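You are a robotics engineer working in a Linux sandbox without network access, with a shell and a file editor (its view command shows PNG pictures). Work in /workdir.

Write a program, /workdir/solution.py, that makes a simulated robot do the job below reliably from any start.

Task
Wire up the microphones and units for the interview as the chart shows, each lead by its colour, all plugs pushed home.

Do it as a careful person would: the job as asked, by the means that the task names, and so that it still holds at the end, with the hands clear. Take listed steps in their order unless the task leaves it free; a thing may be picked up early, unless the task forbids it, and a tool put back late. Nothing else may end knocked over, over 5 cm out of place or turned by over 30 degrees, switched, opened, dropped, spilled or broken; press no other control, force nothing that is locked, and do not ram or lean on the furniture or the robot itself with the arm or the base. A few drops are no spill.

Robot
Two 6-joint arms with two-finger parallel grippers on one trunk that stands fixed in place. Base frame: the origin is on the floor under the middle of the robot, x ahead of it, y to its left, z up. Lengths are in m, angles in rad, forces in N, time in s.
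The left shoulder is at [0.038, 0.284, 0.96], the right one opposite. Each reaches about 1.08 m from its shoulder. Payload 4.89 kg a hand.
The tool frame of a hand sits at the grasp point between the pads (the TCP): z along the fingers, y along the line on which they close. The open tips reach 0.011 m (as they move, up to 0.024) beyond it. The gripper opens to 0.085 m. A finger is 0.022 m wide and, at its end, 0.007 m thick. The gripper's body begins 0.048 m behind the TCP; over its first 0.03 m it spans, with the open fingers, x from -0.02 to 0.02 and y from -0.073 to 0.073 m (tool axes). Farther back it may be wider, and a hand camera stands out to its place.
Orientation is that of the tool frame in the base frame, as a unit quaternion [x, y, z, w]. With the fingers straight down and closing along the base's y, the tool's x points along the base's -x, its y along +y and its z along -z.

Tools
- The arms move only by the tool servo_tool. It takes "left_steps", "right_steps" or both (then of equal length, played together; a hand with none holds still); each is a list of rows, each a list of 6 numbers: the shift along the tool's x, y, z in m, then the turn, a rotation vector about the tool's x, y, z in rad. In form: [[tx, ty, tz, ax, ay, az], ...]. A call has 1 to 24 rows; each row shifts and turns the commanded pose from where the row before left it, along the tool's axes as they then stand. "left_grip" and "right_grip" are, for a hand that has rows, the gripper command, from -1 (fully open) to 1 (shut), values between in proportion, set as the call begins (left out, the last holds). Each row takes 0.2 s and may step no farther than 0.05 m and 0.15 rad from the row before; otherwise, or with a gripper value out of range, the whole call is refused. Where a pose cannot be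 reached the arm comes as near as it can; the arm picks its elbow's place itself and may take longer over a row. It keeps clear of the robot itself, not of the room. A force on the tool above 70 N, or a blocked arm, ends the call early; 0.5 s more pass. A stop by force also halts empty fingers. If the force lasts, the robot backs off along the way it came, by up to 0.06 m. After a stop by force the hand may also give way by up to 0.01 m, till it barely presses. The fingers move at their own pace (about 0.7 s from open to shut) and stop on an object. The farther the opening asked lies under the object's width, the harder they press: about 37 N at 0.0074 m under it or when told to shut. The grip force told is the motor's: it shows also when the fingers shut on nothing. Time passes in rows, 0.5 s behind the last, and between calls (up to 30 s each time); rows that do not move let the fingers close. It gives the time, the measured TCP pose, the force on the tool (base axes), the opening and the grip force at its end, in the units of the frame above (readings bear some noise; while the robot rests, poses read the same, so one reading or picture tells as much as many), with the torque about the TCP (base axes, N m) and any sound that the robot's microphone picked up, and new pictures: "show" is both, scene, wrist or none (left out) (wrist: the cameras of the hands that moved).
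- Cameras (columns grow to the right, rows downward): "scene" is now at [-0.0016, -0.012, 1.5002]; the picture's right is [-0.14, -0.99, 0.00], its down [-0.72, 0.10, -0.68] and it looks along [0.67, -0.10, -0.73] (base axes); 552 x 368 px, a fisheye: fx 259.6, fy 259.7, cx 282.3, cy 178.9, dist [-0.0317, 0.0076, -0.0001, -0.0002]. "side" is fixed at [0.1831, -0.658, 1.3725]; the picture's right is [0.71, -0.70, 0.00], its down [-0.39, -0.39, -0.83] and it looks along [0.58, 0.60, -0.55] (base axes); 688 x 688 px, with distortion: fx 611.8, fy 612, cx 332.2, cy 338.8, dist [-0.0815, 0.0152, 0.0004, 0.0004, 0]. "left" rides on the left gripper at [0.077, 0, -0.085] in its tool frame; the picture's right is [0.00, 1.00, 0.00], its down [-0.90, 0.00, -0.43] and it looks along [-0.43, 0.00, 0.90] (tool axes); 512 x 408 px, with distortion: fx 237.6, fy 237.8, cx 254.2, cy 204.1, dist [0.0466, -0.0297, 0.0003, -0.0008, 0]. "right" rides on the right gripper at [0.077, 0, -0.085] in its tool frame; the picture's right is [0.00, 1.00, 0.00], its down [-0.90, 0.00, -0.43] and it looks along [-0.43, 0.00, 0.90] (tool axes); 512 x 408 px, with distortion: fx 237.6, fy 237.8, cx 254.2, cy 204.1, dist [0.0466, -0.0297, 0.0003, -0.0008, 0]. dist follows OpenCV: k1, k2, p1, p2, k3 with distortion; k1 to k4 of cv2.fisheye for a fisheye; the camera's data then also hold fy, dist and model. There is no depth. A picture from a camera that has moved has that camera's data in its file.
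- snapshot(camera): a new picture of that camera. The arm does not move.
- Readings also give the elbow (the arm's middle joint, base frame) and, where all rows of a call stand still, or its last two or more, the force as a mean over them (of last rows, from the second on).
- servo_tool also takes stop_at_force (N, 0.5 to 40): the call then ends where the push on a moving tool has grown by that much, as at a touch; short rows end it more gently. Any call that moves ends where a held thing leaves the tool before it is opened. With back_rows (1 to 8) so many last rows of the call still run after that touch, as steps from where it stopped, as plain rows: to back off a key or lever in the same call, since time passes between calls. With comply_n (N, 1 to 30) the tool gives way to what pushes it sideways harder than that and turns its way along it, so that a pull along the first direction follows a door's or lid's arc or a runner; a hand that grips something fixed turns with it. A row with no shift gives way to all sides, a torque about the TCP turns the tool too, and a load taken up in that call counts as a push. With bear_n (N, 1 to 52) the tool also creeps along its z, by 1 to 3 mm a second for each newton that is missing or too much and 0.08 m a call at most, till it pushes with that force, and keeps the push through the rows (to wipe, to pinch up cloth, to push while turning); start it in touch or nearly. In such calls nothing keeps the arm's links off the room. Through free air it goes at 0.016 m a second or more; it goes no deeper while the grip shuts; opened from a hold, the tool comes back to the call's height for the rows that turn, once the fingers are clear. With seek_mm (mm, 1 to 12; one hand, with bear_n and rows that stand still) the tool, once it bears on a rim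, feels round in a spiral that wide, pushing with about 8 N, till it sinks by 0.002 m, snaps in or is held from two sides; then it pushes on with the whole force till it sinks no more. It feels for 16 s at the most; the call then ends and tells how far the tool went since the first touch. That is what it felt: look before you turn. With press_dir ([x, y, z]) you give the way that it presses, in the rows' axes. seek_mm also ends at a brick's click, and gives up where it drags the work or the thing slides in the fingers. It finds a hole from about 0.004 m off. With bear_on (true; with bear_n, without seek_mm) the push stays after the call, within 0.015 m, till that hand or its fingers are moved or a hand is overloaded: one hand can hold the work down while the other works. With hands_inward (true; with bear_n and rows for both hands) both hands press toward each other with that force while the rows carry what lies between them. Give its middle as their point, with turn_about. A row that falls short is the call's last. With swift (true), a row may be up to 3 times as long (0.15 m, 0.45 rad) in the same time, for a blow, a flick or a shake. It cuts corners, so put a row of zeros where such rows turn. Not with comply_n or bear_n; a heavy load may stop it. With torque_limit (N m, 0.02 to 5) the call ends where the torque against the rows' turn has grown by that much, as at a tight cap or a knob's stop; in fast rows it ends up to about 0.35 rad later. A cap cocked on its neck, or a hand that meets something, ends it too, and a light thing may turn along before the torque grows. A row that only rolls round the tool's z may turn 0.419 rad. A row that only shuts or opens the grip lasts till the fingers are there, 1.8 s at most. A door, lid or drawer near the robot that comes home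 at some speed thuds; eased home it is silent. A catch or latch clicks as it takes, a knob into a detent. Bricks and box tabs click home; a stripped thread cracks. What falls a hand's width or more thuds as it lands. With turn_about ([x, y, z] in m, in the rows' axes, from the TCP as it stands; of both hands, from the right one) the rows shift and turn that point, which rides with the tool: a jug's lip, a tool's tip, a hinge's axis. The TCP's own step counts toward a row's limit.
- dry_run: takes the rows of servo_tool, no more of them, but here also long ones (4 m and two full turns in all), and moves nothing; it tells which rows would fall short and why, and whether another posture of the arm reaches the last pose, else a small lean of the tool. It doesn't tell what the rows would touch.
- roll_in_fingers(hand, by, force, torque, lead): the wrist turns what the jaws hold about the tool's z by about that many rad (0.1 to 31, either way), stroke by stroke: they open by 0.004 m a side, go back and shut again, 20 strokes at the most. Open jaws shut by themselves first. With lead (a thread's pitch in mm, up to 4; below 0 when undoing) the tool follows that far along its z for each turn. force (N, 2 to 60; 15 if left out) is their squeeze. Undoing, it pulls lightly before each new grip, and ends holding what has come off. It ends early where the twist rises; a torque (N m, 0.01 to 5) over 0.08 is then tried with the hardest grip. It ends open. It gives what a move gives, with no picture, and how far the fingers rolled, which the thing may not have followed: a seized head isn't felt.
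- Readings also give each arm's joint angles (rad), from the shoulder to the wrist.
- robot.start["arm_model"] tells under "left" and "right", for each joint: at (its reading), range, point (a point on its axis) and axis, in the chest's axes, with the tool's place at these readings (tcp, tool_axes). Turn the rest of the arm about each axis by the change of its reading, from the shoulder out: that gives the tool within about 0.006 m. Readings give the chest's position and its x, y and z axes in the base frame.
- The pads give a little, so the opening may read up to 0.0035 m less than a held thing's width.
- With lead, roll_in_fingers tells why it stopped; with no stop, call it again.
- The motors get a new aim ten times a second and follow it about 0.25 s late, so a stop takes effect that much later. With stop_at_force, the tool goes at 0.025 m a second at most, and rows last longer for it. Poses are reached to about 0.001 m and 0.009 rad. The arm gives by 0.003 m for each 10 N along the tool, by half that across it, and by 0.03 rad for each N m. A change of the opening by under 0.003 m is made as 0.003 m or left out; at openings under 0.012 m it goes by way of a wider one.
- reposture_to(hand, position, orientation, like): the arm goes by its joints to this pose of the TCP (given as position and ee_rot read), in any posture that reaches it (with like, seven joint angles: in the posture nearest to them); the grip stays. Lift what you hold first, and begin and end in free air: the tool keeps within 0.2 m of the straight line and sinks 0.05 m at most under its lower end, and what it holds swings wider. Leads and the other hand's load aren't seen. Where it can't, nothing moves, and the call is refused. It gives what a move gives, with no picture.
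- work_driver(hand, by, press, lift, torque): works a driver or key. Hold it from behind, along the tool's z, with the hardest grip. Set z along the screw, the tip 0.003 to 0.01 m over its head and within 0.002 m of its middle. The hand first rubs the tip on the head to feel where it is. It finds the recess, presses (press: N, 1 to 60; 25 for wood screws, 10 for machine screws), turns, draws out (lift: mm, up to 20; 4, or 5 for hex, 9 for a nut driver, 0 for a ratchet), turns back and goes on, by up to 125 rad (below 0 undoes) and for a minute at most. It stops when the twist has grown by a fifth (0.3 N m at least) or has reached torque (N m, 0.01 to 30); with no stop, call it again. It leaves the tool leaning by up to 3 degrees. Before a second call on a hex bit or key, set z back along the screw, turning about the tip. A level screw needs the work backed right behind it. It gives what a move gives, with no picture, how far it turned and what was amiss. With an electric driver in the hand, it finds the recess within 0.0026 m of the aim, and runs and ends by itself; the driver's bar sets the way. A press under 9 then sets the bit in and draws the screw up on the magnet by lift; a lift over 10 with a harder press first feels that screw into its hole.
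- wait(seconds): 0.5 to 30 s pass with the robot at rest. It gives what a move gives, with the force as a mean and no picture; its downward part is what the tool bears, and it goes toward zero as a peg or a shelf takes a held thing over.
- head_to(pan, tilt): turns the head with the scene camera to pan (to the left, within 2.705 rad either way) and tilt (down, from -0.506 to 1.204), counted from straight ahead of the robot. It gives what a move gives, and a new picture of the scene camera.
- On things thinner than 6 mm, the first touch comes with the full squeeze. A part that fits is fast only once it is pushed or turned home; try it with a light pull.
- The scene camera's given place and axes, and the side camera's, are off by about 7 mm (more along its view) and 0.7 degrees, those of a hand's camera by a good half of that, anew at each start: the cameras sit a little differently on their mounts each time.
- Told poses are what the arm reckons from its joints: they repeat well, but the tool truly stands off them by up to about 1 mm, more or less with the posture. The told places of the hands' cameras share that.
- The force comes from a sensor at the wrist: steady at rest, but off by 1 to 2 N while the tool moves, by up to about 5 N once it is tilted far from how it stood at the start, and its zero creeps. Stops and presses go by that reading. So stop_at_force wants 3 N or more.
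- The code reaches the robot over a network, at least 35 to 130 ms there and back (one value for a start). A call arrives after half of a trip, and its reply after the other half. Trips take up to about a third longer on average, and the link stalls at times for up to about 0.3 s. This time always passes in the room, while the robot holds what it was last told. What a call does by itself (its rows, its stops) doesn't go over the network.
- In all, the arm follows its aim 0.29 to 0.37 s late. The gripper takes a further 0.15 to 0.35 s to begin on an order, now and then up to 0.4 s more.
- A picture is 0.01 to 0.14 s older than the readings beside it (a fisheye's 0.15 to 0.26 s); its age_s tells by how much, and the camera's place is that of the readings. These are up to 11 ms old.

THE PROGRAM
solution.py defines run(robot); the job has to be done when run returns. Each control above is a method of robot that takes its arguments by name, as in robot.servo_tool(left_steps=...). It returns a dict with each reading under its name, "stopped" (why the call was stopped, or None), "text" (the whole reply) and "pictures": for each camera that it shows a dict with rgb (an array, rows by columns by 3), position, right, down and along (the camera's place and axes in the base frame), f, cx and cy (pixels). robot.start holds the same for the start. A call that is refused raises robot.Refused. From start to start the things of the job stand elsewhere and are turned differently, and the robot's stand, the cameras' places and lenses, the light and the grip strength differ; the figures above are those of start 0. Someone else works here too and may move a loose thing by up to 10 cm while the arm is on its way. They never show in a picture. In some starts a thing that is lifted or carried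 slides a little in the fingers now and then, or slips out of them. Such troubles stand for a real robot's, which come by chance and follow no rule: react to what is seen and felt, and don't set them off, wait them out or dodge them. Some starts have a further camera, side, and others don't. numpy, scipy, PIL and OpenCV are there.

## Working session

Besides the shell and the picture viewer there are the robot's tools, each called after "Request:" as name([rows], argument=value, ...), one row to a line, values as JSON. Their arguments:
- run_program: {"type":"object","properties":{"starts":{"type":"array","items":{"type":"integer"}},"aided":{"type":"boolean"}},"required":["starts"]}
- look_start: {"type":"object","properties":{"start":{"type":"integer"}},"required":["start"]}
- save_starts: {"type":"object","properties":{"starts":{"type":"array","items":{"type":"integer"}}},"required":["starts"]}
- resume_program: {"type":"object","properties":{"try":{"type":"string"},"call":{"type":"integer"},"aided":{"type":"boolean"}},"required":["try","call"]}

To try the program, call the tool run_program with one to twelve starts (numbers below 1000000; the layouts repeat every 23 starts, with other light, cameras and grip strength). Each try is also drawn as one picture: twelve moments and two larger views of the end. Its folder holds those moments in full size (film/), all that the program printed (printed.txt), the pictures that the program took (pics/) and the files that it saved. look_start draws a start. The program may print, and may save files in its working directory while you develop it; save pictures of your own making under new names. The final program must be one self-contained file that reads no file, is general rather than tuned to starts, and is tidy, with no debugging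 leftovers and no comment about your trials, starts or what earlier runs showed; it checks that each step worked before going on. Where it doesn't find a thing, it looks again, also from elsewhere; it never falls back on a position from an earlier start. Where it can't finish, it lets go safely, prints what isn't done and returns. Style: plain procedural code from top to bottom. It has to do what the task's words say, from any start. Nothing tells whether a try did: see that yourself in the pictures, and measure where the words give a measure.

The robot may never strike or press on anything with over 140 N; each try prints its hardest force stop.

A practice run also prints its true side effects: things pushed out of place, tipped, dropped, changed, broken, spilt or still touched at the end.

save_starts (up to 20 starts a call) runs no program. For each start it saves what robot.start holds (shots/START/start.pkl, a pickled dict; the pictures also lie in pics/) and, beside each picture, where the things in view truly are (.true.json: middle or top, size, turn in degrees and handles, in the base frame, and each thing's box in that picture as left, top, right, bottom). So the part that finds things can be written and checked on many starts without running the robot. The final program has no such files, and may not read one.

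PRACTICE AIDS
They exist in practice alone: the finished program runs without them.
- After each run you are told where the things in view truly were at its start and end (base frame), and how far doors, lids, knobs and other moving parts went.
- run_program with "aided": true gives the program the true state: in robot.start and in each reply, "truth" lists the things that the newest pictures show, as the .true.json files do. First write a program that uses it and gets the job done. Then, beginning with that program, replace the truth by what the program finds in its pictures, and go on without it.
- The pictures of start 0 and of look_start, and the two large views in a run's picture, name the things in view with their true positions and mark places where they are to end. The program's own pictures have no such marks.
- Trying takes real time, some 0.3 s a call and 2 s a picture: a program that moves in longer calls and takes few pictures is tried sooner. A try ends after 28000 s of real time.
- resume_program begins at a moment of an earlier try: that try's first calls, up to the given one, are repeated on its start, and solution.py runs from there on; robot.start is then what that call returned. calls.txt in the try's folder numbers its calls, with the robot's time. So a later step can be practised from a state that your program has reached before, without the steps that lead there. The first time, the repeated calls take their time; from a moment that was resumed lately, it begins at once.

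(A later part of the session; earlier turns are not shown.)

```bash
cd /workdir && cat src/s1_basics.py src/s2_camera.py
```

```text
"""Wire up the interview set: seven leads, fourteen plugs, one plug at a time."""
from itertools import product

import cv2
import numpy as np
from scipy.optimize import least_squares
from scipy.spatial.transform import Rotation

# The wiring chart: colour, kind of plug, working hand and the two sockets (box, label).
# The order fills a unit's rear socket before its front one, whose cord would be in the hand's way.
CHART = [
    ("red", "mic", "left", [("host", "OUT"), ("mixer", "MIC 1")]),
    ("yellow", "mic", "left", [("guest 1", "OUT"), ("mixer", "MIC 2")]),
    ("green", "mic", "left", [("guest 2", "OUT"), ("mixer", "MIC 3")]),
    ("blue", "jack", "right", [("amp", "IN"), ("mixer", "PHONES")]),
    ("purple", "jack", "right", [("mixer", "RETURN"), ("link", "RETURN")]),
    ("orange", "jack", "right", [("link", "IN"), ("recorder", "OUT")]),
    ("white", "jack", "right", [("recorder", "IN"), ("mixer", "MAIN")]),
]

# A plug is told by its shoulder (where barrel meets nose) and its direction (toward the tip).
# A stretch of cord or a jack's pin that is to be pinched is told in the same way, as a very thin plug.
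PLUGS = {
    "mic": {"radius": 0.0097, "barrel": 0.0338, "nose": 0.0148, "nose_radius": 0.0078},
    "jack": {"radius": 0.0069, "barrel": 0.0328, "nose": 0.0288, "nose_radius": 0.0028},
    "pin": {"radius": 0.0028, "barrel": 0.03, "nose": 0.01, "nose_radius": 0.0028},
    "cord": {"radius": 0.00225, "barrel": 0.03, "nose": 0.01, "nose_radius": 0.00225},
}
RING, CONE = 0.007, 0.0117  # lengths of the metal ring at the barrel's front and of the black cone behind it
MIDDLE = 0.020  # from the shoulder back to the middle of the coloured part
GRIP = 0.022  # from the shoulder back to where the pads bear
CORD_RADIUS = PLUGS["cord"]["radius"]

# Boxes in their own frame: x toward the back, y to the left, from the middle of the top.
BOX_HEIGHT = 0.044
MIXER_LABELS = ["MIC 1", "MIC 2", "MIC 3", "PHONES", "MAIN", "RETURN"]
MIXER_SOCKETS = {label: (0.0415, 0.110 - 0.044 * i) for i, label in enumerate(MIXER_LABELS)}
MIXER_KNOBS = [(x - 0.080, y) for x, y in MIXER_SOCKETS.values()]
FRONT, REAR = (-0.021, 0.0), (0.033, 0.0)
SOCKETS = {
    "mixer": MIXER_SOCKETS,
    "host": {"OUT": FRONT},
    "guest 1": {"OUT": FRONT},
    "guest 2": {"OUT": FRONT},
    "amp": {"IN": FRONT},
    "recorder": {"IN": FRONT, "OUT": REAR},
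    "link": {"IN": FRONT, "RETURN": REAR},
}
MICROPHONES = ["host", "guest 1", "guest 2"]
UNITS = ["amp", "recorder", "link"]

SIDE = {"left": 1, "right": -1}
OTHER = {"left": "right", "right": "left"}
UP = np.array([0.0, 0.0, 1.0])
CAMERA_AT = np.array([0.077, 0.0, -0.085])
CAMERA_LOOKS = np.array([-0.43, 0.0, 0.903])
WIDE_OPEN = 0.085

# What is known during the job; run() fills it.
world = {}


# ---------------------------------------------------------------- geometry

def unit(v):
    v = np.asarray(v, float)
    return v / np.maximum(np.linalg.norm(v, axis=-1, keepdims=True), 1e-9)


def turn(vector):
    return Rotation.from_rotvec(vector).as_matrix()


def angle_between(R0, R1):
    return float(np.arccos(np.clip((np.trace(R0.T @ R1) - 1) / 2, -1, 1)))


def wrap(angle):
    return (angle + np.pi) % (2 * np.pi) - np.pi


def heading(yaw, dip=0.0):
    """The unit vector that points along yaw and downward by dip."""
    return np.stack([np.cos(yaw) * np.cos(dip), np.sin(yaw) * np.cos(dip), -np.sin(dip) + 0 * yaw], -1)


def yaw_of(vector):
    return np.arctan2(vector[..., 1], vector[..., 0])


def tool(yaw=0.0, pitch=0.0):
    """Fingers down and camera toward the robot, then leant forward by pitch and turned by yaw."""
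    return turn([0, 0, yaw]) @ turn([0, -pitch, 0]) @ np.diag([-1.0, 1.0, -1.0])


def half_size(box):
    return np.array([0.073, 0.132] if box == "mixer" else [0.054, 0.033])


def on_box(place, local, z):
    """The base-frame point of a spot on a box that stands at place = (x, y, yaw)."""
    x, y, yaw = place
    local = np.asarray(local, float)
    c, s = np.cos(yaw), np.sin(yaw)
    return np.stack([x + c * local[..., 0] - s * local[..., 1],
                     y + s * local[..., 0] + c * local[..., 1],
                     np.full(local.shape[:-1], z)], -1)


def block(xs, ys, zs):
    return np.array([[x, y, z] for x in xs for y in ys for z in zs], float)


def gripper_pieces(gap):
    """The hand as convex pieces (their eight corners in the tool frame), fingers first."""
    g = gap / 2
    dz = np.sqrt(0.0575 ** 2 - (g - 0.0057) ** 2) - 0.0575
    finger = [
        block((-0.011, 0.011), (g, g + 0.007), (dz - 0.013, dz + 0.024)),
        block((-0.007, 0.007), (g + 0.007, g + 0.013), (dz - 0.020, dz + 0.017)),
        block((-0.0135, 0.0135), (g + 0.002, g + 0.032), (dz - 0.033, dz - 0.018)),
    ]
    for half, near, far in ((0.0135, (g + 0.026, dz - 0.027), (0.059, -0.075)),
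                            (0.0195, (g + 0.0075, dz - 0.014), (0.0132, -0.0775))):
        finger.append(np.array([[x, y + w, z] for x in (-half, half) for w in (-0.007, 0.007)
                                for y, z in (near, far)]))
    camera = [(0.0625, -0.096), (0.090, -0.083), (0.072, -0.117), (0.100, -0.105)]
    return finger + [piece * [1, -1, 1] for piece in finger] + [
        block((-0.02, 0.02), (-0.043, 0.043), (-0.10, -0.048)),
        block((-0.053, -0.032), (-0.019, 0.019), (-0.122, -0.083)),
        block((0.037, 0.07), (-0.018, 0.018), (-0.124, -0.108)),
        np.array([[x, y, z] for x, z in camera for y in (-0.018, 0.018)]),
    ]


def arm_joints(hand, p, R):
    """Joint angles for tool poses (arrays of them), the wrist's points, and which poses are reached."""
    if hand == "left":
        p, R = p * [1, -1, 1], R * np.outer([1, -1, 1], [1, -1, 1])
    z = R[..., 2]
    outer = p - 0.242 * z - [0.06, -0.42, 0.96]
    reach = np.maximum(np.hypot(outer[..., 0], outer[..., 1]), 0.135)
    q1 = np.arctan2(outer[..., 1], outer[..., 0]) - np.arcsin(0.134 / reach)
    radial = np.stack([np.cos(q1), np.sin(q1), 0 * q1], -1)
    normal = np.cross(UP, radial)
    q6 = np.arccos(np.clip((z * normal).sum(-1), -1, 1))
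    phi = np.arctan2((z * radial).sum(-1), z[..., 2]) % (2 * np.pi) - np.pi / 2
    link = np.sin(phi)[..., None] * radial + np.cos(phi)[..., None] * UP
    inner = outer - 0.1 * link
    far, high = (inner * radial).sum(-1), inner[..., 2]
    cosine = (far ** 2 + high ** 2 - 0.425 ** 2 - 0.392 ** 2) / (2 * 0.425 * 0.392)
    q4 = np.arccos(np.clip(cosine, -1, 1))
    q2 = np.arctan2(far, high) - np.arctan2(0.392 * np.sin(q4), 0.425 + 0.392 * np.cos(q4))
    q5 = q2 + q4 - phi + np.pi / 2
    q7 = np.arctan2((link * R[..., 1]).sum(-1), -(link * R[..., 0]).sum(-1))
    reached = (q4 > 0.3) & (q4 < 2.7) & (np.abs(q7) < 2.93) & (np.abs(q6 - np.pi / 2) < 1.2)
    wrist = np.stack([outer, inner, inner - 0.134 * normal], -2) + [0.06, -0.42, 0.96]
    if hand == "left":
        wrist = wrist * [1, -1, 1]
    return np.stack([q1, q2, q4, q5, q6, q7], -1), wrist, reached


# ---------------------------------------------------------------- motion

def measured_pose(hand):
    reading = world["reading"]
    return (np.array(reading[hand + "_position"], float),
            Rotation.from_quat(reading[hand + "_ee_rot"]).as_matrix())


def finger_gap(hand):
    return world["reading"][hand + "_finger_gap"]


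def rows_between(start, end, step, twist):
    (p0, R0), (p1, R1) = start, end
    w = Rotation.from_matrix(R0.T @ R1).as_rotvec()
    n = int(max(1, np.ceil(np.linalg.norm(p1 - p0) / step), np.ceil(np.linalg.norm(w) / twist)))
    return [[float(v) for v in np.r_[(R0 @ turn(w * i / n)).T @ (p1 - p0), w] / n] for i in range(n)]


def move(hand, poses, gap=None, step=0.045, rest=0, picture=False):
    """Lead one hand through the poses; False if it was stopped or fell short. A snap that is heard is noted."""
    rows, options = [], {}
    for pose in poses:
        rows += rows_between(world["aim"][hand], pose, step, 0.14)
        world["aim"][hand] = pose
    rows += [[0.0] * 6] * max(rest, 2 * picture, not rows)
    if gap is not None:
        options[hand + "_grip"] = float(np.clip(1 - 2 * gap / WIDE_OPEN, -1, 1))
    for first in range(0, len(rows), 24):
        options[hand + "_steps"] = rows[first:first + 24]
        if picture and first + 24 >= len(rows):
            options["show"] = "wrist"
        try:
            reply = world["reading"] = world["robot"].servo_tool(**options)
        except world["robot"].Refused:
            world["aim"][hand] = measured_pose(hand)
            return False
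        world["snapped"] |= "snap" in reply["text"]
        astray = np.linalg.norm(measured_pose(hand)[0] - world["aim"][hand][0]) > 0.008 and "show" in options
        if reply["stopped"] or "short by" in reply["text"] or astray:
            note("FELL SHORT", astray, reply["text"].split("head pan")[1].split("\n")[1:])  # DEV
            world["aim"][hand] = measured_pose(hand)
            return False
    return True


def camera_pose(target, distance, yaw=0.0, pitch=0.0):
    """The tool pose whose camera looks at the target from that distance."""
    R = tool(yaw, pitch)
    return np.asarray(target, float) - R @ (CAMERA_AT + distance * CAMERA_LOOKS), R


# ---------------------------------------------------------------- pictures

# Hue and its half width in degrees, and the saturation over which a pixel comes to count.
HUES = {"red": (-3, 18, 0.2, 0.55), "orange": (-54, 12, 0.25, 0.65), "yellow": (-85, 10, 0.3, 0.8),
        "green": (-152, 16, 0.2, 0.6), "blue": (128, 11, 0.4, 0.65), "purple": (69, 14, 0.25, 0.6),
        "teal": (157, 12, 0.25, 0.42), "slate": (128, 14, 0.15, 0.26)}
# Gloss adds white to a colour: the hues that stay the same under it, and white relative to the table.
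GLOSSY_HUES = {"red": -5, "orange": -34, "yellow": -73, "green": -140, "blue": 115, "purple": 65}
WHITE = np.array([0.923, 1.0, 1.17], np.float32)


def make_view(hand, picture):
    """A hand camera's picture with its place, its lens and the pixels that the hand leaves free."""
    u, _, vt = np.linalg.svd(np.c_[picture["right"], picture["down"], picture["along"]])
    view = {"hand": hand, "rgb": picture["rgb"], "place": np.array(picture["position"], float),
            "axes": u @ vt, "dist": np.array(picture["dist"], float), "tool": measured_pose(hand),
            "focal": np.array([picture["f"], picture["fy"]]), "centre": np.array([picture["cx"], picture["cy"]])}
    p, R = view["tool"]
    free = np.ones(view["rgb"].shape[:2], np.uint8)
    for piece in gripper_pieces(finger_gap(hand))[:-3]:
        corners = project(view, p + piece @ R.T)
        cv2.fillConvexPoly(free, cv2.convexHull(np.round(corners).astype(np.int32)), 0)
    margin = 5 if hand in world["mount"] else 25
    view["free"] = cv2.erode(free, np.ones((margin, margin), np.uint8), borderValue=0).astype(np.float32)
    return view


def camera(view, mount=None):
    """Where the camera truly is: its told place, corrected by the shift and turn of its mount."""
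    if mount is None:
        mount = world["mount"].get(view["hand"], np.zeros(6))
    return view["place"] + view["axes"] @ mount[:3], view["axes"] @ turn(mount[3:])


def project(view, points, mount=None):
    place, axes = camera(view, mount)
    q = (np.asarray(points) - place) @ axes
    depth = np.maximum(q[..., 2], 1e-3)
    x, y = np.clip(q[..., 0] / depth, -1.6, 1.6), np.clip(q[..., 1] / depth, -1.6, 1.6)
    k1, k2, p1, p2, k3 = view["dist"][:5]
    r2 = np.minimum(x * x + y * y, 2.3)
    gain = 1 + r2 * (k1 + r2 * (k2 + r2 * k3))
    return np.stack([x * gain + 2 * p1 * x * y + p2 * (r2 + 2 * x * x),
                     y * gain + p1 * (r2 + 2 * y * y) + 2 * p2 * x * y], -1) * view["focal"] + view["centre"]


def sample(image, pixels):
    """The image's values at an array of pixels; zero outside."""
    flat = pixels.reshape(-1, pixels.shape[-2], 2).astype(np.float32)
    values = cv2.remap(image, flat[..., 0], flat[..., 1], cv2.INTER_LINEAR)
    return values.reshape(pixels.shape[:-1] + image.shape[2:])


def level_grid(xs, ys, z, cell):
    """Points of a level plane, laid out as seen from the robot: far side on top, left side left."""
    x, y = np.meshgrid(np.arange(xs[1], xs[0], -cell), np.arange(ys[1], ys[0], -cell), indexing="ij")
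    return np.stack([x, y, np.full(x.shape, z)], -1)


def learn_table_colour(view):
    pixels = project(view, level_grid((0.63, 0.80), (-0.5, 0.5), 0.74, 0.004))
    seen = sample(view["rgb"], pixels)[sample(view["free"], pixels) > 0.99].astype(float)
    bright = seen[:, 1] > np.percentile(seen[:, 1], 35)
    world["table colour"][view["hand"]] = np.median(seen[bright], axis=0)


def tones(view):
    """Per pixel and relative to the table: hue, saturation, brightest and darkest channel, and the like."""
    if "tones" not in view:
        rgb = cv2.GaussianBlur(view["rgb"].astype(np.float32), (0, 0), 0.6)
        rgb /= world["table colour"][view["hand"]].astype(np.float32)
        log, (r, g, b) = np.log(rgb + 0.04), (rgb / WHITE).transpose(2, 0, 1)
        red, blue = log[..., 0] - log[..., 1], log[..., 2] - log[..., 1]
        view["tones"] = {"hue": np.degrees(np.arctan2(blue, red)), "saturation": np.hypot(red, blue),
                         "blue": blue, "high": log.max(-1), "low": log.min(-1),
                         "glossy hue": np.degrees(np.arctan2(b - g, r - g)), "chroma": np.ptp([r, g, b], axis=0)}
    return view["tones"]


def colour_map(view, colour):
    """How much each pixel looks like the colour, from 0 to 1."""
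    if colour not in view:
        t = tones(view)
        if colour == "black":
            share = ramp(t["high"], -0.35, -0.85) * ramp(t["saturation"], 0.6, 0.4)
        elif colour == "white":
            share = (ramp(t["high"] + 3 * np.minimum(t["blue"], 0.15), 0.15, 0.6) * ramp(t["blue"], 0.0, 0.08)
                     * ramp(t["saturation"], 0.4, 0.3))
        else:
            hue, width, low, high = HUES[colour]
            share = near_hue(t["hue"], hue, width) * ramp(t["saturation"], low, high) * ramp(t["high"], -1.7, -1.3)
        if colour in GLOSSY_HUES:
            share = np.maximum(share, near_hue(t["glossy hue"], GLOSSY_HUES[colour], 7) * ramp(t["chroma"], 0.45, 0.7))
        view[colour] = share.astype(np.float32)
    return view[colour]


def ramp(value, low, high):
    return np.clip((value - low) / (high - low), 0, 1)


def near_hue(hues, hue, width):
    return ramp(np.abs((hues - hue + 180) % 360 - 180), width + 8, width)
```

```bash
cd /workdir && cat src/s3_boxes.py src/s4_plugs.py | head -c 29500
```

```text
# ---------------------------------------------------------------- boxes, sockets and calibration

BOX_COLOURS = {"mixer": "slate", "recorder": "red", "link": "teal"}
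LABEL_SIZES = {"IN": (0.007, 0.010), "OUT": (0.007, 0.021), "PHONES": (0.006, 0.033), "RETURN": (0.006, 0.033)}
LABEL_AHEAD = 0.021


def socket_radius(box, label):
    return 0.0085 if box in MICROPHONES or label.startswith("MIC") else 0.0036


def top_height(hand):
    return world["top"].get(hand, 0.74 + BOX_HEIGHT)


def box_features(view):
    """Channels to match boxes on: dark body, bright fine print, and each box colour."""
    if "features" not in view:
        low = tones(view)["low"]
        plain = cv2.morphologyEx(low, cv2.MORPH_OPEN, np.ones((9, 9), np.uint8))
        body = ramp(plain, -0.3, -0.7)
        marks = ramp(low - plain, 0.1, 0.7) * ramp(plain, -0.3, -0.5) * ramp(tones(view)["saturation"], 0.6, 0.45)
        view["features"] = [body, marks] + [colour_map(view, colour) for colour in BOX_COLOURS.values()]
    return view["features"]


def box_patterns(box, cell):
    """What the box's top looks like from above: weights for its outline and inside, and its print."""
    hx, hy = half_size(box)
    x, y = level_grid((-hx - 0.008, hx + 0.008), (-hy - 0.008, hy + 0.008), 0, cell).transpose(2, 0, 1)[:2]
    inside = ((np.abs(x) < hx) & (np.abs(y) < hy)).astype(np.float32)
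    around = (1 - inside) * (x > -hx)
    marks = np.zeros_like(inside)
    for label, (sx, sy) in SOCKETS[box].items():
        high, wide = LABEL_SIZES.get(label, (0.007, 0.026))
        marks[(np.abs(x - sx + LABEL_AHEAD) < high / 2) & (np.abs(y - sy) < wide / 2)] = 1
        marks[np.abs(np.hypot(x - sx, y - sy) - socket_radius(box, label)) < 0.0007] = 0.5
    marks = cv2.GaussianBlur(marks, (0, 0), 0.001 / cell)
    core = inside * (np.abs(x) < hx - 0.004) * (np.abs(y) < hy - 0.004)
    marks = (marks - marks[core > 0].mean()) * core
    return inside / inside.sum(), (around / around.sum()).astype(np.float32), core, marks / np.linalg.norm(marks)


def box_candidates(views, box, centre, reach, yaws, count=1, cell=0.0015):
    """The best places (score, x, y, yaw) for a box within reach = (x, y) of the centre."""
    span = np.hypot(*half_size(box)) + 0.01 + np.asarray(reach)
    grid = level_grid((centre[0] - span[0], centre[0] + span[0]), (centre[1] - span[1], centre[1] + span[1]), 0, cell)
    total, seen = 0, 0
    for view in views:
        pixels = project(view, grid + top_height(view["hand"]) * UP)
        free = sample(view["free"], pixels)[..., None]
        total, seen = total + free * np.dstack([sample(f, pixels) for f in box_features(view)]), seen + free
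    body, marks, *colours = (total / np.maximum(seen, 0.5)).transpose(2, 0, 1).astype(np.float32)
    seen = np.minimum(seen[..., 0], 1)
    colours = dict(zip(BOX_COLOURS, colours))
    tint = colours.pop(box) if box in BOX_COLOURS else body - colours["recorder"] - colours["link"]
    marks = cv2.GaussianBlur(marks, (0, 0), 0.001 / cell)
    patterns = box_patterns(box, cell)
    rows, columns = patterns[0].shape
    size = int(np.hypot(rows, columns)) | 1
    scores = []
    for yaw in yaws:
        warp = cv2.getRotationMatrix2D((columns / 2, rows / 2), np.degrees(yaw), 1)
        warp[:, 2] += [size // 2 - columns / 2, size // 2 - rows / 2]
        inside, around, core, printed = (cv2.warpAffine(p, warp, (size, size)) for p in patterns)
        outline = cv2.filter2D(body, -1, inside) + cv2.filter2D(seen - body, -1, around)
        spread = cv2.filter2D(marks ** 2, -1, core) - cv2.filter2D(marks, -1, core) ** 2 / core.sum()
        fit = cv2.filter2D(marks, -1, printed) / np.sqrt(np.maximum(spread, 0) + 0.5)
        scores.append(0.25 * outline + 0.25 * cv2.filter2D(tint, -1, inside) + 0.5 * fit)
    best, which = np.max(scores, 0), np.argmax(scores, 0)
    best[(np.abs(grid[..., :2] - centre[:2]) > reach).any(-1)] = -1
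    found = []
    for _ in range(count):
        i = np.unravel_index(best.argmax(), best.shape)
        found.append((float(best[i]), grid[i][0], grid[i][1], yaws[which[i]]))
        best[np.linalg.norm(grid - grid[i], axis=-1) < 0.06] = -1
    return found


def peak(scores):
    """The place of an array's maximum, to a fraction of a cell; None if it lies on the border."""
    i, j = np.unravel_index(scores.argmax(), scores.shape)
    if not (0 < i < scores.shape[0] - 1 and 0 < j < scores.shape[1] - 1):
        return None
    lines = scores[i - 1:i + 2, j], scores[i, j - 1:j + 2]
    return np.array([i, j]) + [0.5 * (a - c) / min(a + c - 2 * b, -1e-9) for a, b, c in lines]


def match_print(views, mount, z):
    """Follow patches of the mixer's labels from view to view: their points and (point, view, pixel) rows."""
    cell, place = 0.0005, world["boxes"]["mixer"]
    local = level_grid((-0.015, 0.056), (-0.16, 0.16), 0, cell)[..., :2]
    plans, frees = [], []
    for view in views:
        pixels = project(view, on_box(place, local, z), mount)
        low = sample(tones(view)["low"], pixels)
        plans.append(cv2.GaussianBlur(low, (0, 0), 1.0) - cv2.GaussianBlur(low, (0, 0), 8))
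        frees.append(cv2.blur(sample(view["free"], pixels), (29, 25)) > 0.99)
    points, rows, far = [], [], 26 if not mount.any() else 6
    for x, y in MIXER_SOCKETS.values():
        for side in (-0.007, 0.007):
            i, j = np.round((local[0, 0] - [x - LABEL_AHEAD, y + side]) / cell).astype(int)
            first = next((k for k in range(len(views)) if frees[k][i, j]), None)
            matches = []
            for k, plan in enumerate(plans if first is not None else []):
                scores = cv2.matchTemplate(plan[i - 16 - far:i + 17 + far, j - 16 - far:j + 17 + far],
                                           plans[first][i - 16:i + 17, j - 16:j + 17], cv2.TM_CCOEFF_NORMED)
                at = peak(scores)
                if at is not None and scores.max() > 0.8 and frees[k][i + int(at[0]) - far, j + int(at[1]) - far]:
                    spot = on_box(place, local[i, j] - (at - far) * cell, z)
                    matches.append((len(points), k, *project(views[k], spot, mount)))
            if len(matches) >= 3:
                rows += matches
                points.append(on_box(place, local[i, j], z))
    return np.array(points), np.array(rows)


def calibrate(hand, views):
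    """Find the camera's mount and the height of the box tops from views of the mixer's labels."""
    mount, z = np.zeros(6), top_height(hand)
    for _ in range(3):
        points, rows = match_print(views, mount, z)
        if len(points) < 6 or len(rows) < 28:
            return False
        index, seen_in = rows[:, 0].astype(int), rows[:, 1].astype(int)

        def errors(v):
            spots = np.c_[v[7:].reshape(-1, 2), np.full(len(points), v[6])]
            off = [project(view, spots[index[seen_in == k]], v[:6]) - rows[seen_in == k, 2:]
                   for k, view in enumerate(views)]
            return np.r_[np.concatenate(off).ravel(), v[:3] * 20, v[3:6] * 10]

        fit = least_squares(errors, np.r_[mount, z, points[:, :2].ravel()], loss="soft_l1", f_scale=0.4, x_scale=0.001)
        mount, z = fit.x[:6], fit.x[6]
    note("calibration", hand, mount * 1000, z, len(points), len(rows), np.median(np.abs(fit.fun)))  # DEV
    if np.median(np.abs(fit.fun)) > 0.4:
        return False
    world["mount"][hand], world["top"][hand] = mount, z
    return True


def locate_socket(view, socket, place):
    """The middle of a socket on a box that stands near the place, by its round rim: (point, clearness)."""
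    box, label = socket
    cell, reach, radius = 0.00025, 0.007, socket_radius(box, label)
    (x, y), z = SOCKETS[box][label], top_height(view["hand"])
    half = int((radius + 0.003) / cell)
    span = reach + (half + 0.5) * cell
    grid = on_box(place, level_grid((x - span, x + span), (y - span, y + span), 0, cell)[..., :2], z)
    plan = sample(np.log(view["rgb"].astype(np.float32).mean(-1) + 15), project(view, grid))
    distance = np.hypot(*np.mgrid[-half:half + 1, -half:half + 1]) * cell - radius
    rim = np.exp(-(distance / 0.0006) ** 2 / 2)
    near = (np.abs(distance) < 0.0028).astype(np.float32)
    patterns = []
    for pattern in (near, near * np.tanh(distance / 0.0006), near * rim):
        for earlier in patterns:
            pattern = pattern - earlier * (pattern * earlier).sum()
        patterns.append((pattern / np.linalg.norm(pattern)).astype(np.float32))
    level, step, ridge = (cv2.matchTemplate(plan, pattern, cv2.TM_CCORR) for pattern in patterns)
    spread = np.maximum(cv2.matchTemplate(plan ** 2, near, cv2.TM_CCORR) - level ** 2, 1e-6)
    round_part = step ** 2 + np.maximum(ridge, 0) ** 2
    at = peak(round_part / np.sqrt(spread))
    if at is None:
        return None, 0.0
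    i, j = np.round(at).astype(int)
    point = grid[0, 0] + (at[0] + half) * (grid[1, 0] - grid[0, 0]) + (at[1] + half) * (grid[0, 1] - grid[0, 0])
    return point, float(round_part[i, j] / spread[i, j])



def align_sockets(views, place):
    """Of the mixer's place and those one socket to either side, the one at which most sockets show."""
    places = [(*on_box(place, (0, shift), 0)[:2], place[2]) for shift in (0, -0.044, 0.044)]
    return max(places, key=lambda there: sum(locate_socket(view, ("mixer", label), there)[1]
                                             for view in views for label in MIXER_LABELS))

# ---------------------------------------------------------------- plugs

# Seen from close by, the shiny nose of a microphone plug seems to lie this much nearer to the camera than it does.
GLOSS_BIAS = {"mic": np.array([0, 0.0004, 0.02, 0]), "jack": np.zeros(4)}


def table_height(hand):
    return top_height(hand) - BOX_HEIGHT


def search(score, start, spread, rounds=10, tries=160):
    """Maximise a score that takes many parameter rows at once, by narrowing a random cloud."""
    best, cloud = np.array(start, float), np.diag(np.asarray(spread, float))
    middle, top = best, -np.inf
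    for _ in range(rounds):
        rows = middle + world["random"].standard_normal((tries, len(cloud))) @ cloud
        rows[0], rows[1] = best, middle
        values = score(rows)
        order = np.argsort(-values)[:tries // 8]
        best, top = rows[order[0]], float(values[order[0]])
        cloud = (rows[order] - middle) / np.sqrt(len(order))
        middle = rows[order].mean(0)
    return best, top


def plug_pixels(view, shoulders, directions, spots):
    """Pixels of spots (along the axis, across the view, toward the camera) on many plug poses."""
    across = unit(np.cross(directions, shoulders - camera(view)[0]))
    facing = np.cross(directions, across)
    return project(view, shoulders[:, None] + spots @ np.stack([directions, across, facing], 1))


def skin(alongs, radius, angles):
    return np.array([[t, radius * np.sin(a), radius * np.cos(a)] for t in alongs for a in angles])


def colour_score(views, colour, kind, shoulders, directions):
    """How well plug poses agree with the colours in the views: near 1 for a clear plug."""
    radius, barrel = PLUGS[kind]["radius"], PLUGS[kind]["barrel"]
    stations, tail = np.linspace(-barrel + 0.002, -RING - 0.002, 5), -barrel - CONE
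    parts = [(colour, 1.0, skin(stations, radius, (-0.85, 0, 0.85))),
             (colour, -0.7, skin(stations, radius + 0.002, (-np.pi / 2, np.pi / 2))),
             (colour, -0.1 if colour == "white" else -0.35, skin((-RING + 0.002, -0.002), radius, (-0.8, 0, 0.8))),
             (colour, -0.3, skin((tail + 0.002, tail + 0.005), radius - 0.001, (-np.pi / 2, np.pi / 2))),
             ("black", 0.4, skin((tail + 0.002, tail + 0.005, tail + 0.008), 0.0035, (-0.4, 0.4))),
             (colour, 0.15, skin((tail - 0.002, tail - 0.005), CORD_RADIUS, (0,)))]
    spots = np.concatenate([part[2] for part in parts])
    weights = np.concatenate([np.full(len(part[2]), part[1] / len(part[2])) for part in parts]) / 1.4
    black = np.concatenate([np.full(len(part[2]), part[0] == "black") for part in parts])
    total, seen = 0, 0
    for view in views:
        pixels = plug_pixels(view, shoulders, directions, spots)
        free = sample(view["free"], pixels)
        values = np.where(black, sample(colour_map(view, "black"), pixels), sample(colour_map(view, colour), pixels))
        total, seen = total + (values * free) @ weights, seen + free.mean(1)
    return total / np.maximum(seen, min(len(views), 1.3))


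def plug_outline(kind):
    """Edges of a plug: for each, its spots, the way across it, and its weight."""
    radius, barrel, nose, nose_radius = PLUGS[kind].values()
    edges = []
    for t0, t1, r0, r1, weight in ((0.004, nose - 0.002, nose_radius, nose_radius, 0.7),
                                   (-0.012, -0.001, radius, radius, 1.0), (0.001 - barrel, -0.014, radius, radius, 1.0),
                                   (0.001 - barrel - CONE, -0.004 - barrel, 0.0033, 0.0043, 0.5)):
        for side in (-1, 1):
            edges.append((np.linspace([t0, side * r0, 0], [t1, side * r1, 0], 8), [0, 1, 0], weight))
    for t, r, weight in ((nose, nose_radius, 1.5), (0, radius, 0.7), (-RING, radius, 1.0), (-barrel, radius, 1.0),
                         (-barrel - CONE, 0.003, 1.0)):
        edges.append((skin((t,), r, np.linspace(-0.9, 0.9, 8)), [1, 0, 0], weight))
    return edges


def edge_score(views, kind, shoulders, directions):
    """How much contrast lies along the edges of plug poses, whatever its colour: from 0 to 1."""
    edges = plug_outline(kind)
    spots = np.concatenate([e[0] + side * 0.0005 * np.array(e[1]) for side in (-1, 1) for e in edges])
    weights = np.array([e[2] for e in edges]) / sum(e[2] for e in edges)
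    total = 0
    for view in views:
        if "shades" not in view:
            view["shades"] = np.log(cv2.GaussianBlur(view["rgb"].astype(np.float32), (0, 0), 0.7) + 15)
        pixels = plug_pixels(view, shoulders, directions, spots)
        shades = sample(view["shades"], pixels).reshape(len(shoulders), 2, len(edges), 8, 3)
        change = shades[:, 0] - shades[:, 1]
        change *= sample(view["free"], pixels).reshape(len(shoulders), 2, len(edges), 8, 1).min(1)
        contrast = np.linalg.norm(change.reshape(len(shoulders), len(edges), 2, 4, 3).mean(3), axis=-1)
        total = total + (contrast / (contrast + 0.25)).mean(-1) @ weights
    return total / len(views)


def fit_plug(views, colour, kind, shoulder, direction):
    """Settle a plug's pose on the views; one that lies flat on the table or on a box is told as such."""
    radius, hand = PLUGS[kind]["radius"], views[0]["hand"]

    def poses(rows):
        directions = heading(rows[:, 3], rows[:, 4])
        return rows[:, :3] + MIDDLE * directions, directions

    def rough(rows):
        return colour_score(views, colour, kind, *poses(rows))

    def fine(rows):
        return rough(rows) + edge_score(views, kind, *poses(rows))

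    start = np.r_[shoulder - MIDDLE * direction, yaw_of(direction), -np.arcsin(direction[2])]
    spread = np.array([0.003, 0.003, 0.003, 0.15, 0.2])
    best = search(rough, start, spread, rounds=7)[0]
    best, value = search(fine, best, spread * 0.4)
    floor = min((table_height(hand), top_height(hand)), key=lambda z: abs(z + radius - best[2]))
    sight = best[:3] - camera(views[-1])[0]
    level = np.r_[best[:3] + sight * (floor + radius - best[2]) / sight[2], best[3], 0]
    level, level_value = search(fine, level, [0.001, 0.001, 0, 0.04, 0], rounds=7)
    flat = level_value > value - 0.03
    row = (level if flat else best)[None]
    (shoulder,), (direction,) = poses(row)
    return {"colour": colour, "kind": kind, "shoulder": shoulder, "direction": direction, "flat": flat,
            "score": float(rough(row)[0])}


def rays(view, pixels):
    lens = np.array([[view["focal"][0], 0, view["centre"][0]], [0, view["focal"][1], view["centre"][1]], [0, 0, 1]])
    flat = cv2.undistortPoints(np.array(pixels, float).reshape(-1, 1, 2), lens, view["dist"]).reshape(-1, 2)
    return np.c_[flat, np.ones(len(flat))] @ camera(view)[1].T


def barrel_middle(plug):
    return plug["shoulder"] - plug["direction"] * MIDDLE


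def socket_point(hand, socket):
    box, label = socket
    return on_box(world["boxes"][box], SOCKETS[box][label], top_height(hand))


def seated_plugs(hand):
    return [{"colour": colour, "kind": kind, "shoulder": socket_point(hand, socket), "direction": -UP}
            for colour, kind, _, sockets in CHART for socket in sockets if socket in world["seated"]]


def plug_rods(plug):
    """A plug as rods (end, end, radius)."""
    size, shoulder, direction = PLUGS[plug["kind"]], plug["shoulder"], plug["direction"]
    rear, nose = shoulder - direction * size["barrel"], size["nose"] - size["nose_radius"]
    return [(shoulder - direction * 0.005, rear + direction * 0.005, size["radius"]),
            (shoulder, shoulder + direction * nose, size["nose_radius"]),
            (rear, rear - direction * CONE, min(size["radius"], 0.004))]


def without(view, rods, margin):
    """The view with the pixels of these rods counted as hidden."""
    place, axes = camera(view)
    free = view["free"].copy()
    for a, b, radius in rods:
        depth = ((a + b) / 2 - place) @ axes[:, 2]
        if depth > 0.03:
            ends = np.round(project(view, [a, b])).astype(int).tolist()
            cv2.line(free, *ends, 0, int(2 * (radius + margin) * view["focal"][0] / depth) + 1)
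    return {**view, "free": free}


def times_seen(views, points):
    return sum(sample(view["free"], project(view, points)) for view in views)


def find_plugs(views, colour, kind, most=2):
    """The loose plugs of a colour that the views show, the clearest first."""
    radius, hand = PLUGS[kind]["radius"], views[0]["hand"]
    for view in views:
        colour_map(view, colour), colour_map(view, "black")
    seated = [rod for plug in seated_plugs(hand) if plug["colour"] == colour for rod in plug_rods(plug)]
    views = [without(view, seated, 0.005) for view in views]
    yaws, dips, heights = (a.ravel() for a in np.meshgrid(
        np.radians(np.arange(0, 360, 12)), (0, 0.6, 1.2, -0.5), table_height(hand) + radius + np.arange(8) * 0.0088))
    guesses = []
    for view in views:
        place = camera(view)[0]
        size = radius * view["focal"][0] / (place[2] - table_height(hand))
        share = colour_map(view, colour) * view["free"]
        blobs = cv2.GaussianBlur(share, (0, 0), 0.8 * size) - 0.7 * cv2.GaussianBlur(share, (0, 0), 2.5 * size)
        for _ in range(8):
            _, strength, _, pixel = cv2.minMaxLoc(blobs)
            if strength < 0.15:
                break
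            cv2.circle(blobs, pixel, int(2 * size), 0, -1)
            ray = rays(view, pixel)[0]
            directions = heading(yaws, dips)
            shoulders = place + np.outer((heights - place[2]) / ray[2], ray) + MIDDLE * directions
            values = colour_score(views, colour, kind, shoulders, directions)
            values -= 0.05 * (dips != 0) + 0.05 * (heights > heights.min())
            values -= room_distance(shoulders) < 0
            if ray[2] < -0.2:
                guesses.append((values.max(), shoulders[values.argmax()], directions[values.argmax()]))
    plugs, tried = [], []
    for value, shoulder, direction in sorted(guesses, key=lambda guess: -guess[0]):
        spot = shoulder - direction * MIDDLE
        if value < 0.25 or len(tried) >= most + 3:
            break
        if any(np.linalg.norm(spot - other) < 0.011 for other in tried):
            continue
        tried.append(spot)
        plug = fit_plug(views, colour, kind, shoulder, direction)
        if plug["score"] > 0.6 and times_seen(views, barrel_middle(plug)[None])[0] + plug["flat"] > 1.5:
            plugs.append(plug)
    distinct = []
    for plug in sorted(plugs, key=lambda plug: -plug["score"] - 0.03 * plug["flat"]):
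        sights = [unit([barrel_middle(p) - camera(view)[0] for p in [plug] + distinct]) for view in views]
        if all(np.linalg.norm(sight[1:] - sight[0], axis=-1).min(initial=1) > 3 * radius for sight in sights):
            distinct.append(plug)
    return distinct[:most]


def stands_in(views, colour, kind, socket):
    """Whether any of the views shows a plug of the colour standing upright in the socket."""
    point = socket_point(views[0]["hand"], socket)
    shoulders = point + block(*[np.linspace(-0.004, 0.004, 9)] * 2, (-0.001, 0.001))
    scores = [colour_score([view], colour, kind, shoulders, np.tile(-UP, (len(shoulders), 1))).max() for view in views]
    note("stands in", socket, np.round(scores, 2))  # DEV
    return max(scores) > 0.45


def clutter(views, points):
    """How surely a lead lies at each of the points, from 0 to 1: it must show there in nearly every view."""
    colours = [colour for colour, _, hand, _ in CHART if hand == views[0]["hand"] or colour == "purple"]
    total, seen = 0, 0
    for view in views:
        pixels = project(view, points)
        free = sample(view["free"], pixels)[..., None]
        shares = [sample(cv2.dilate(colour_map(view, colour), np.ones((2, 2))), pixels) for colour in colours]
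        total, seen = total + free * np.stack(shares, -1), seen + free
    return ramp((total / np.maximum(seen, 2)).max(-1), 0.5, 0.8)


def trace_cord(views, plug, steps=22, stride=0.008):
    """Points along the cord behind a plug, as far as the views show it."""
    lowest = table_height(views[0]["hand"]) + CORD_RADIUS
    tail = plug["shoulder"] - plug["direction"] * (PLUGS[plug["kind"]]["barrel"] + CONE)
    paths, ways, totals, shown = tail[None, None], -plug["direction"][None], np.zeros(1), np.ones((1, 1))
    for _ in range(steps):
        parent = np.arange(3000) % len(paths)
        points = paths[parent, -1] + stride * unit(ways[parent] + 0.25 * world["random"].standard_normal((3000, 3)))
        points[:, 2] = np.maximum(points[:, 2], lowest)
        onward = unit(points - paths[parent, -1])
        total, seen = 0, 0
        for view in views:
            pixels = project(view, np.stack([points, points - onward * stride / 2], 1))
            free = sample(view["free"], pixels)
            share = sample(cv2.GaussianBlur(colour_map(view, plug["colour"]), (0, 0), 1.0), pixels)
            total, seen = total + (share * free).mean(1), seen + free.mean(1)
        values = total / np.maximum(seen, 2)
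        scores = totals[parent] + values - 0.4 * np.linalg.norm(onward - ways[parent], axis=-1) ** 2
        order = np.argsort(-scores)
        _, firsts = np.unique(np.round(points[order] / 0.001), axis=0, return_index=True)
        keep = order[np.sort(firsts)[:150]]
        paths = np.concatenate([paths[parent[keep]], points[keep, None]], 1)
        ways, totals, shown = onward[keep], scores[keep], np.c_[shown[parent[keep]], values[keep]]
    lost = np.convolve(shown[0], np.ones(3) / 3, "same") < 0.3
    return paths[0, :lost.argmax()] if lost.any() else paths[0]


def moved_in_hand(held, changes):
    """A held plug after it slid along itself, toward the camera, tipped in the pads and shifted sideways."""
    shoulder, direction = held
    above = np.array([direction[2], 0, -direction[0]])
    along, up, tip, side = np.asarray(changes).T[..., None]
    tipped = np.cos(tip) * direction + np.sin(tip) * above
    return shoulder + (along - GRIP) * direction + up * above + side * [0, 1, 0] + GRIP * tipped, tipped


def marks_score(view, kind, shoulders, directions):
    """How sharply the cross edges and the tip of a plug that is close to the camera show at these poses."""
    radius, barrel, nose, nose_radius = PLUGS[kind].values()
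    if "roots" not in view:
        view["roots"] = np.sqrt(cv2.GaussianBlur(view["rgb"].astype(np.float32), (0, 0), 0.6) + 5)

    def change(spots, way=(0.0005, 0, 0)):
        ahead, behind = (sample(view["roots"], plug_pixels(view, shoulders, directions, spots + side * np.array(way)))
                         for side in (1, -1))
        return (ahead - behind).mean(1)

    def arc(along, size, width=0.8):
        return skin((along,), size, np.linspace(-width, width, 7))

    def strength(changes):
        return np.linalg.norm(changes, axis=-1)

    if kind == "mic":
        tip, ring = arc(nose - 0.0006, nose_radius, 0.6), arc(0.0002 - RING, radius)
    else:
        tip = np.array([[nose + 0.0012 - 250 * y * y, y, 0] for y in np.linspace(-0.0016, 0.0016, 7)])
        ring = arc(-0.0005 - RING, radius)
    end = change(tip)
    beside = [change(tip * [1, 0.4, 1] + [0, side * (1.3 * nose_radius + 0.0015), 0]) for side in (-1, 1)]
    parts = [(1.0, -change(arc(-barrel - CONE, CORD_RADIUS, 0.7)).sum(-1) / 1.5),
             (0.5, change(arc(-barrel, radius)).sum(-1) / 1.5),
             (0.3, -change(arc(0.0015 - barrel, radius)).sum(-1) / 1.5),
             (1.0, strength(change(ring))),
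             (1.2, np.minimum(strength(end), (strength(end - beside[0]) + strength(end - beside[1])) / 2))]
    for side in (-1, 1):
        for start, stop, size in ((0.003, nose - 0.003, nose_radius), (-0.008, -0.001, radius)):
            flank = np.linspace([start, side * size, 0], [stop, side * size, 0], 7)
            parts.append((0.25, strength(change(flank, (0, 0.0005, 0)))))
    return sum(weight * np.maximum(value, 0) / (np.abs(value) + 3) for weight, value in parts) / 2.5


def measure_held(views, kind, held):
    """How the plug now sits in the fingers, given how it was thought to; None if it is not seen there."""
    def score(changes):
        shoulders, directions = moved_in_hand(held, changes)
        fit = np.mean([marks_score(view, kind, view["tool"][0] + shoulders @ view["tool"][1].T,
                                   directions @ view["tool"][1].T) for view in views], 0)
        return fit - 0.02 * np.log1p((changes / [0.003, 0.0012, 0.09, 0.001]) ** 2).sum(1)

    spreads = (0.001, 0.0005, 0.03, 0.0003), (0.003, 0.001, 0.1, 0.0005), (0.007, 0.002, 0.15, 0.0005)
    changes, value = max((search(score, np.zeros(4), spread, 9, 300) for spread in spreads), key=lambda fit: fit[1])
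    note("in hand", np.round(changes * [1000, 1000, 57.3, 1000], 1), round(value, 2))  # DEV
    return moved_in_hand(held, changes - GLOSS_BIAS[kind]) if value > 0.45 else None
```

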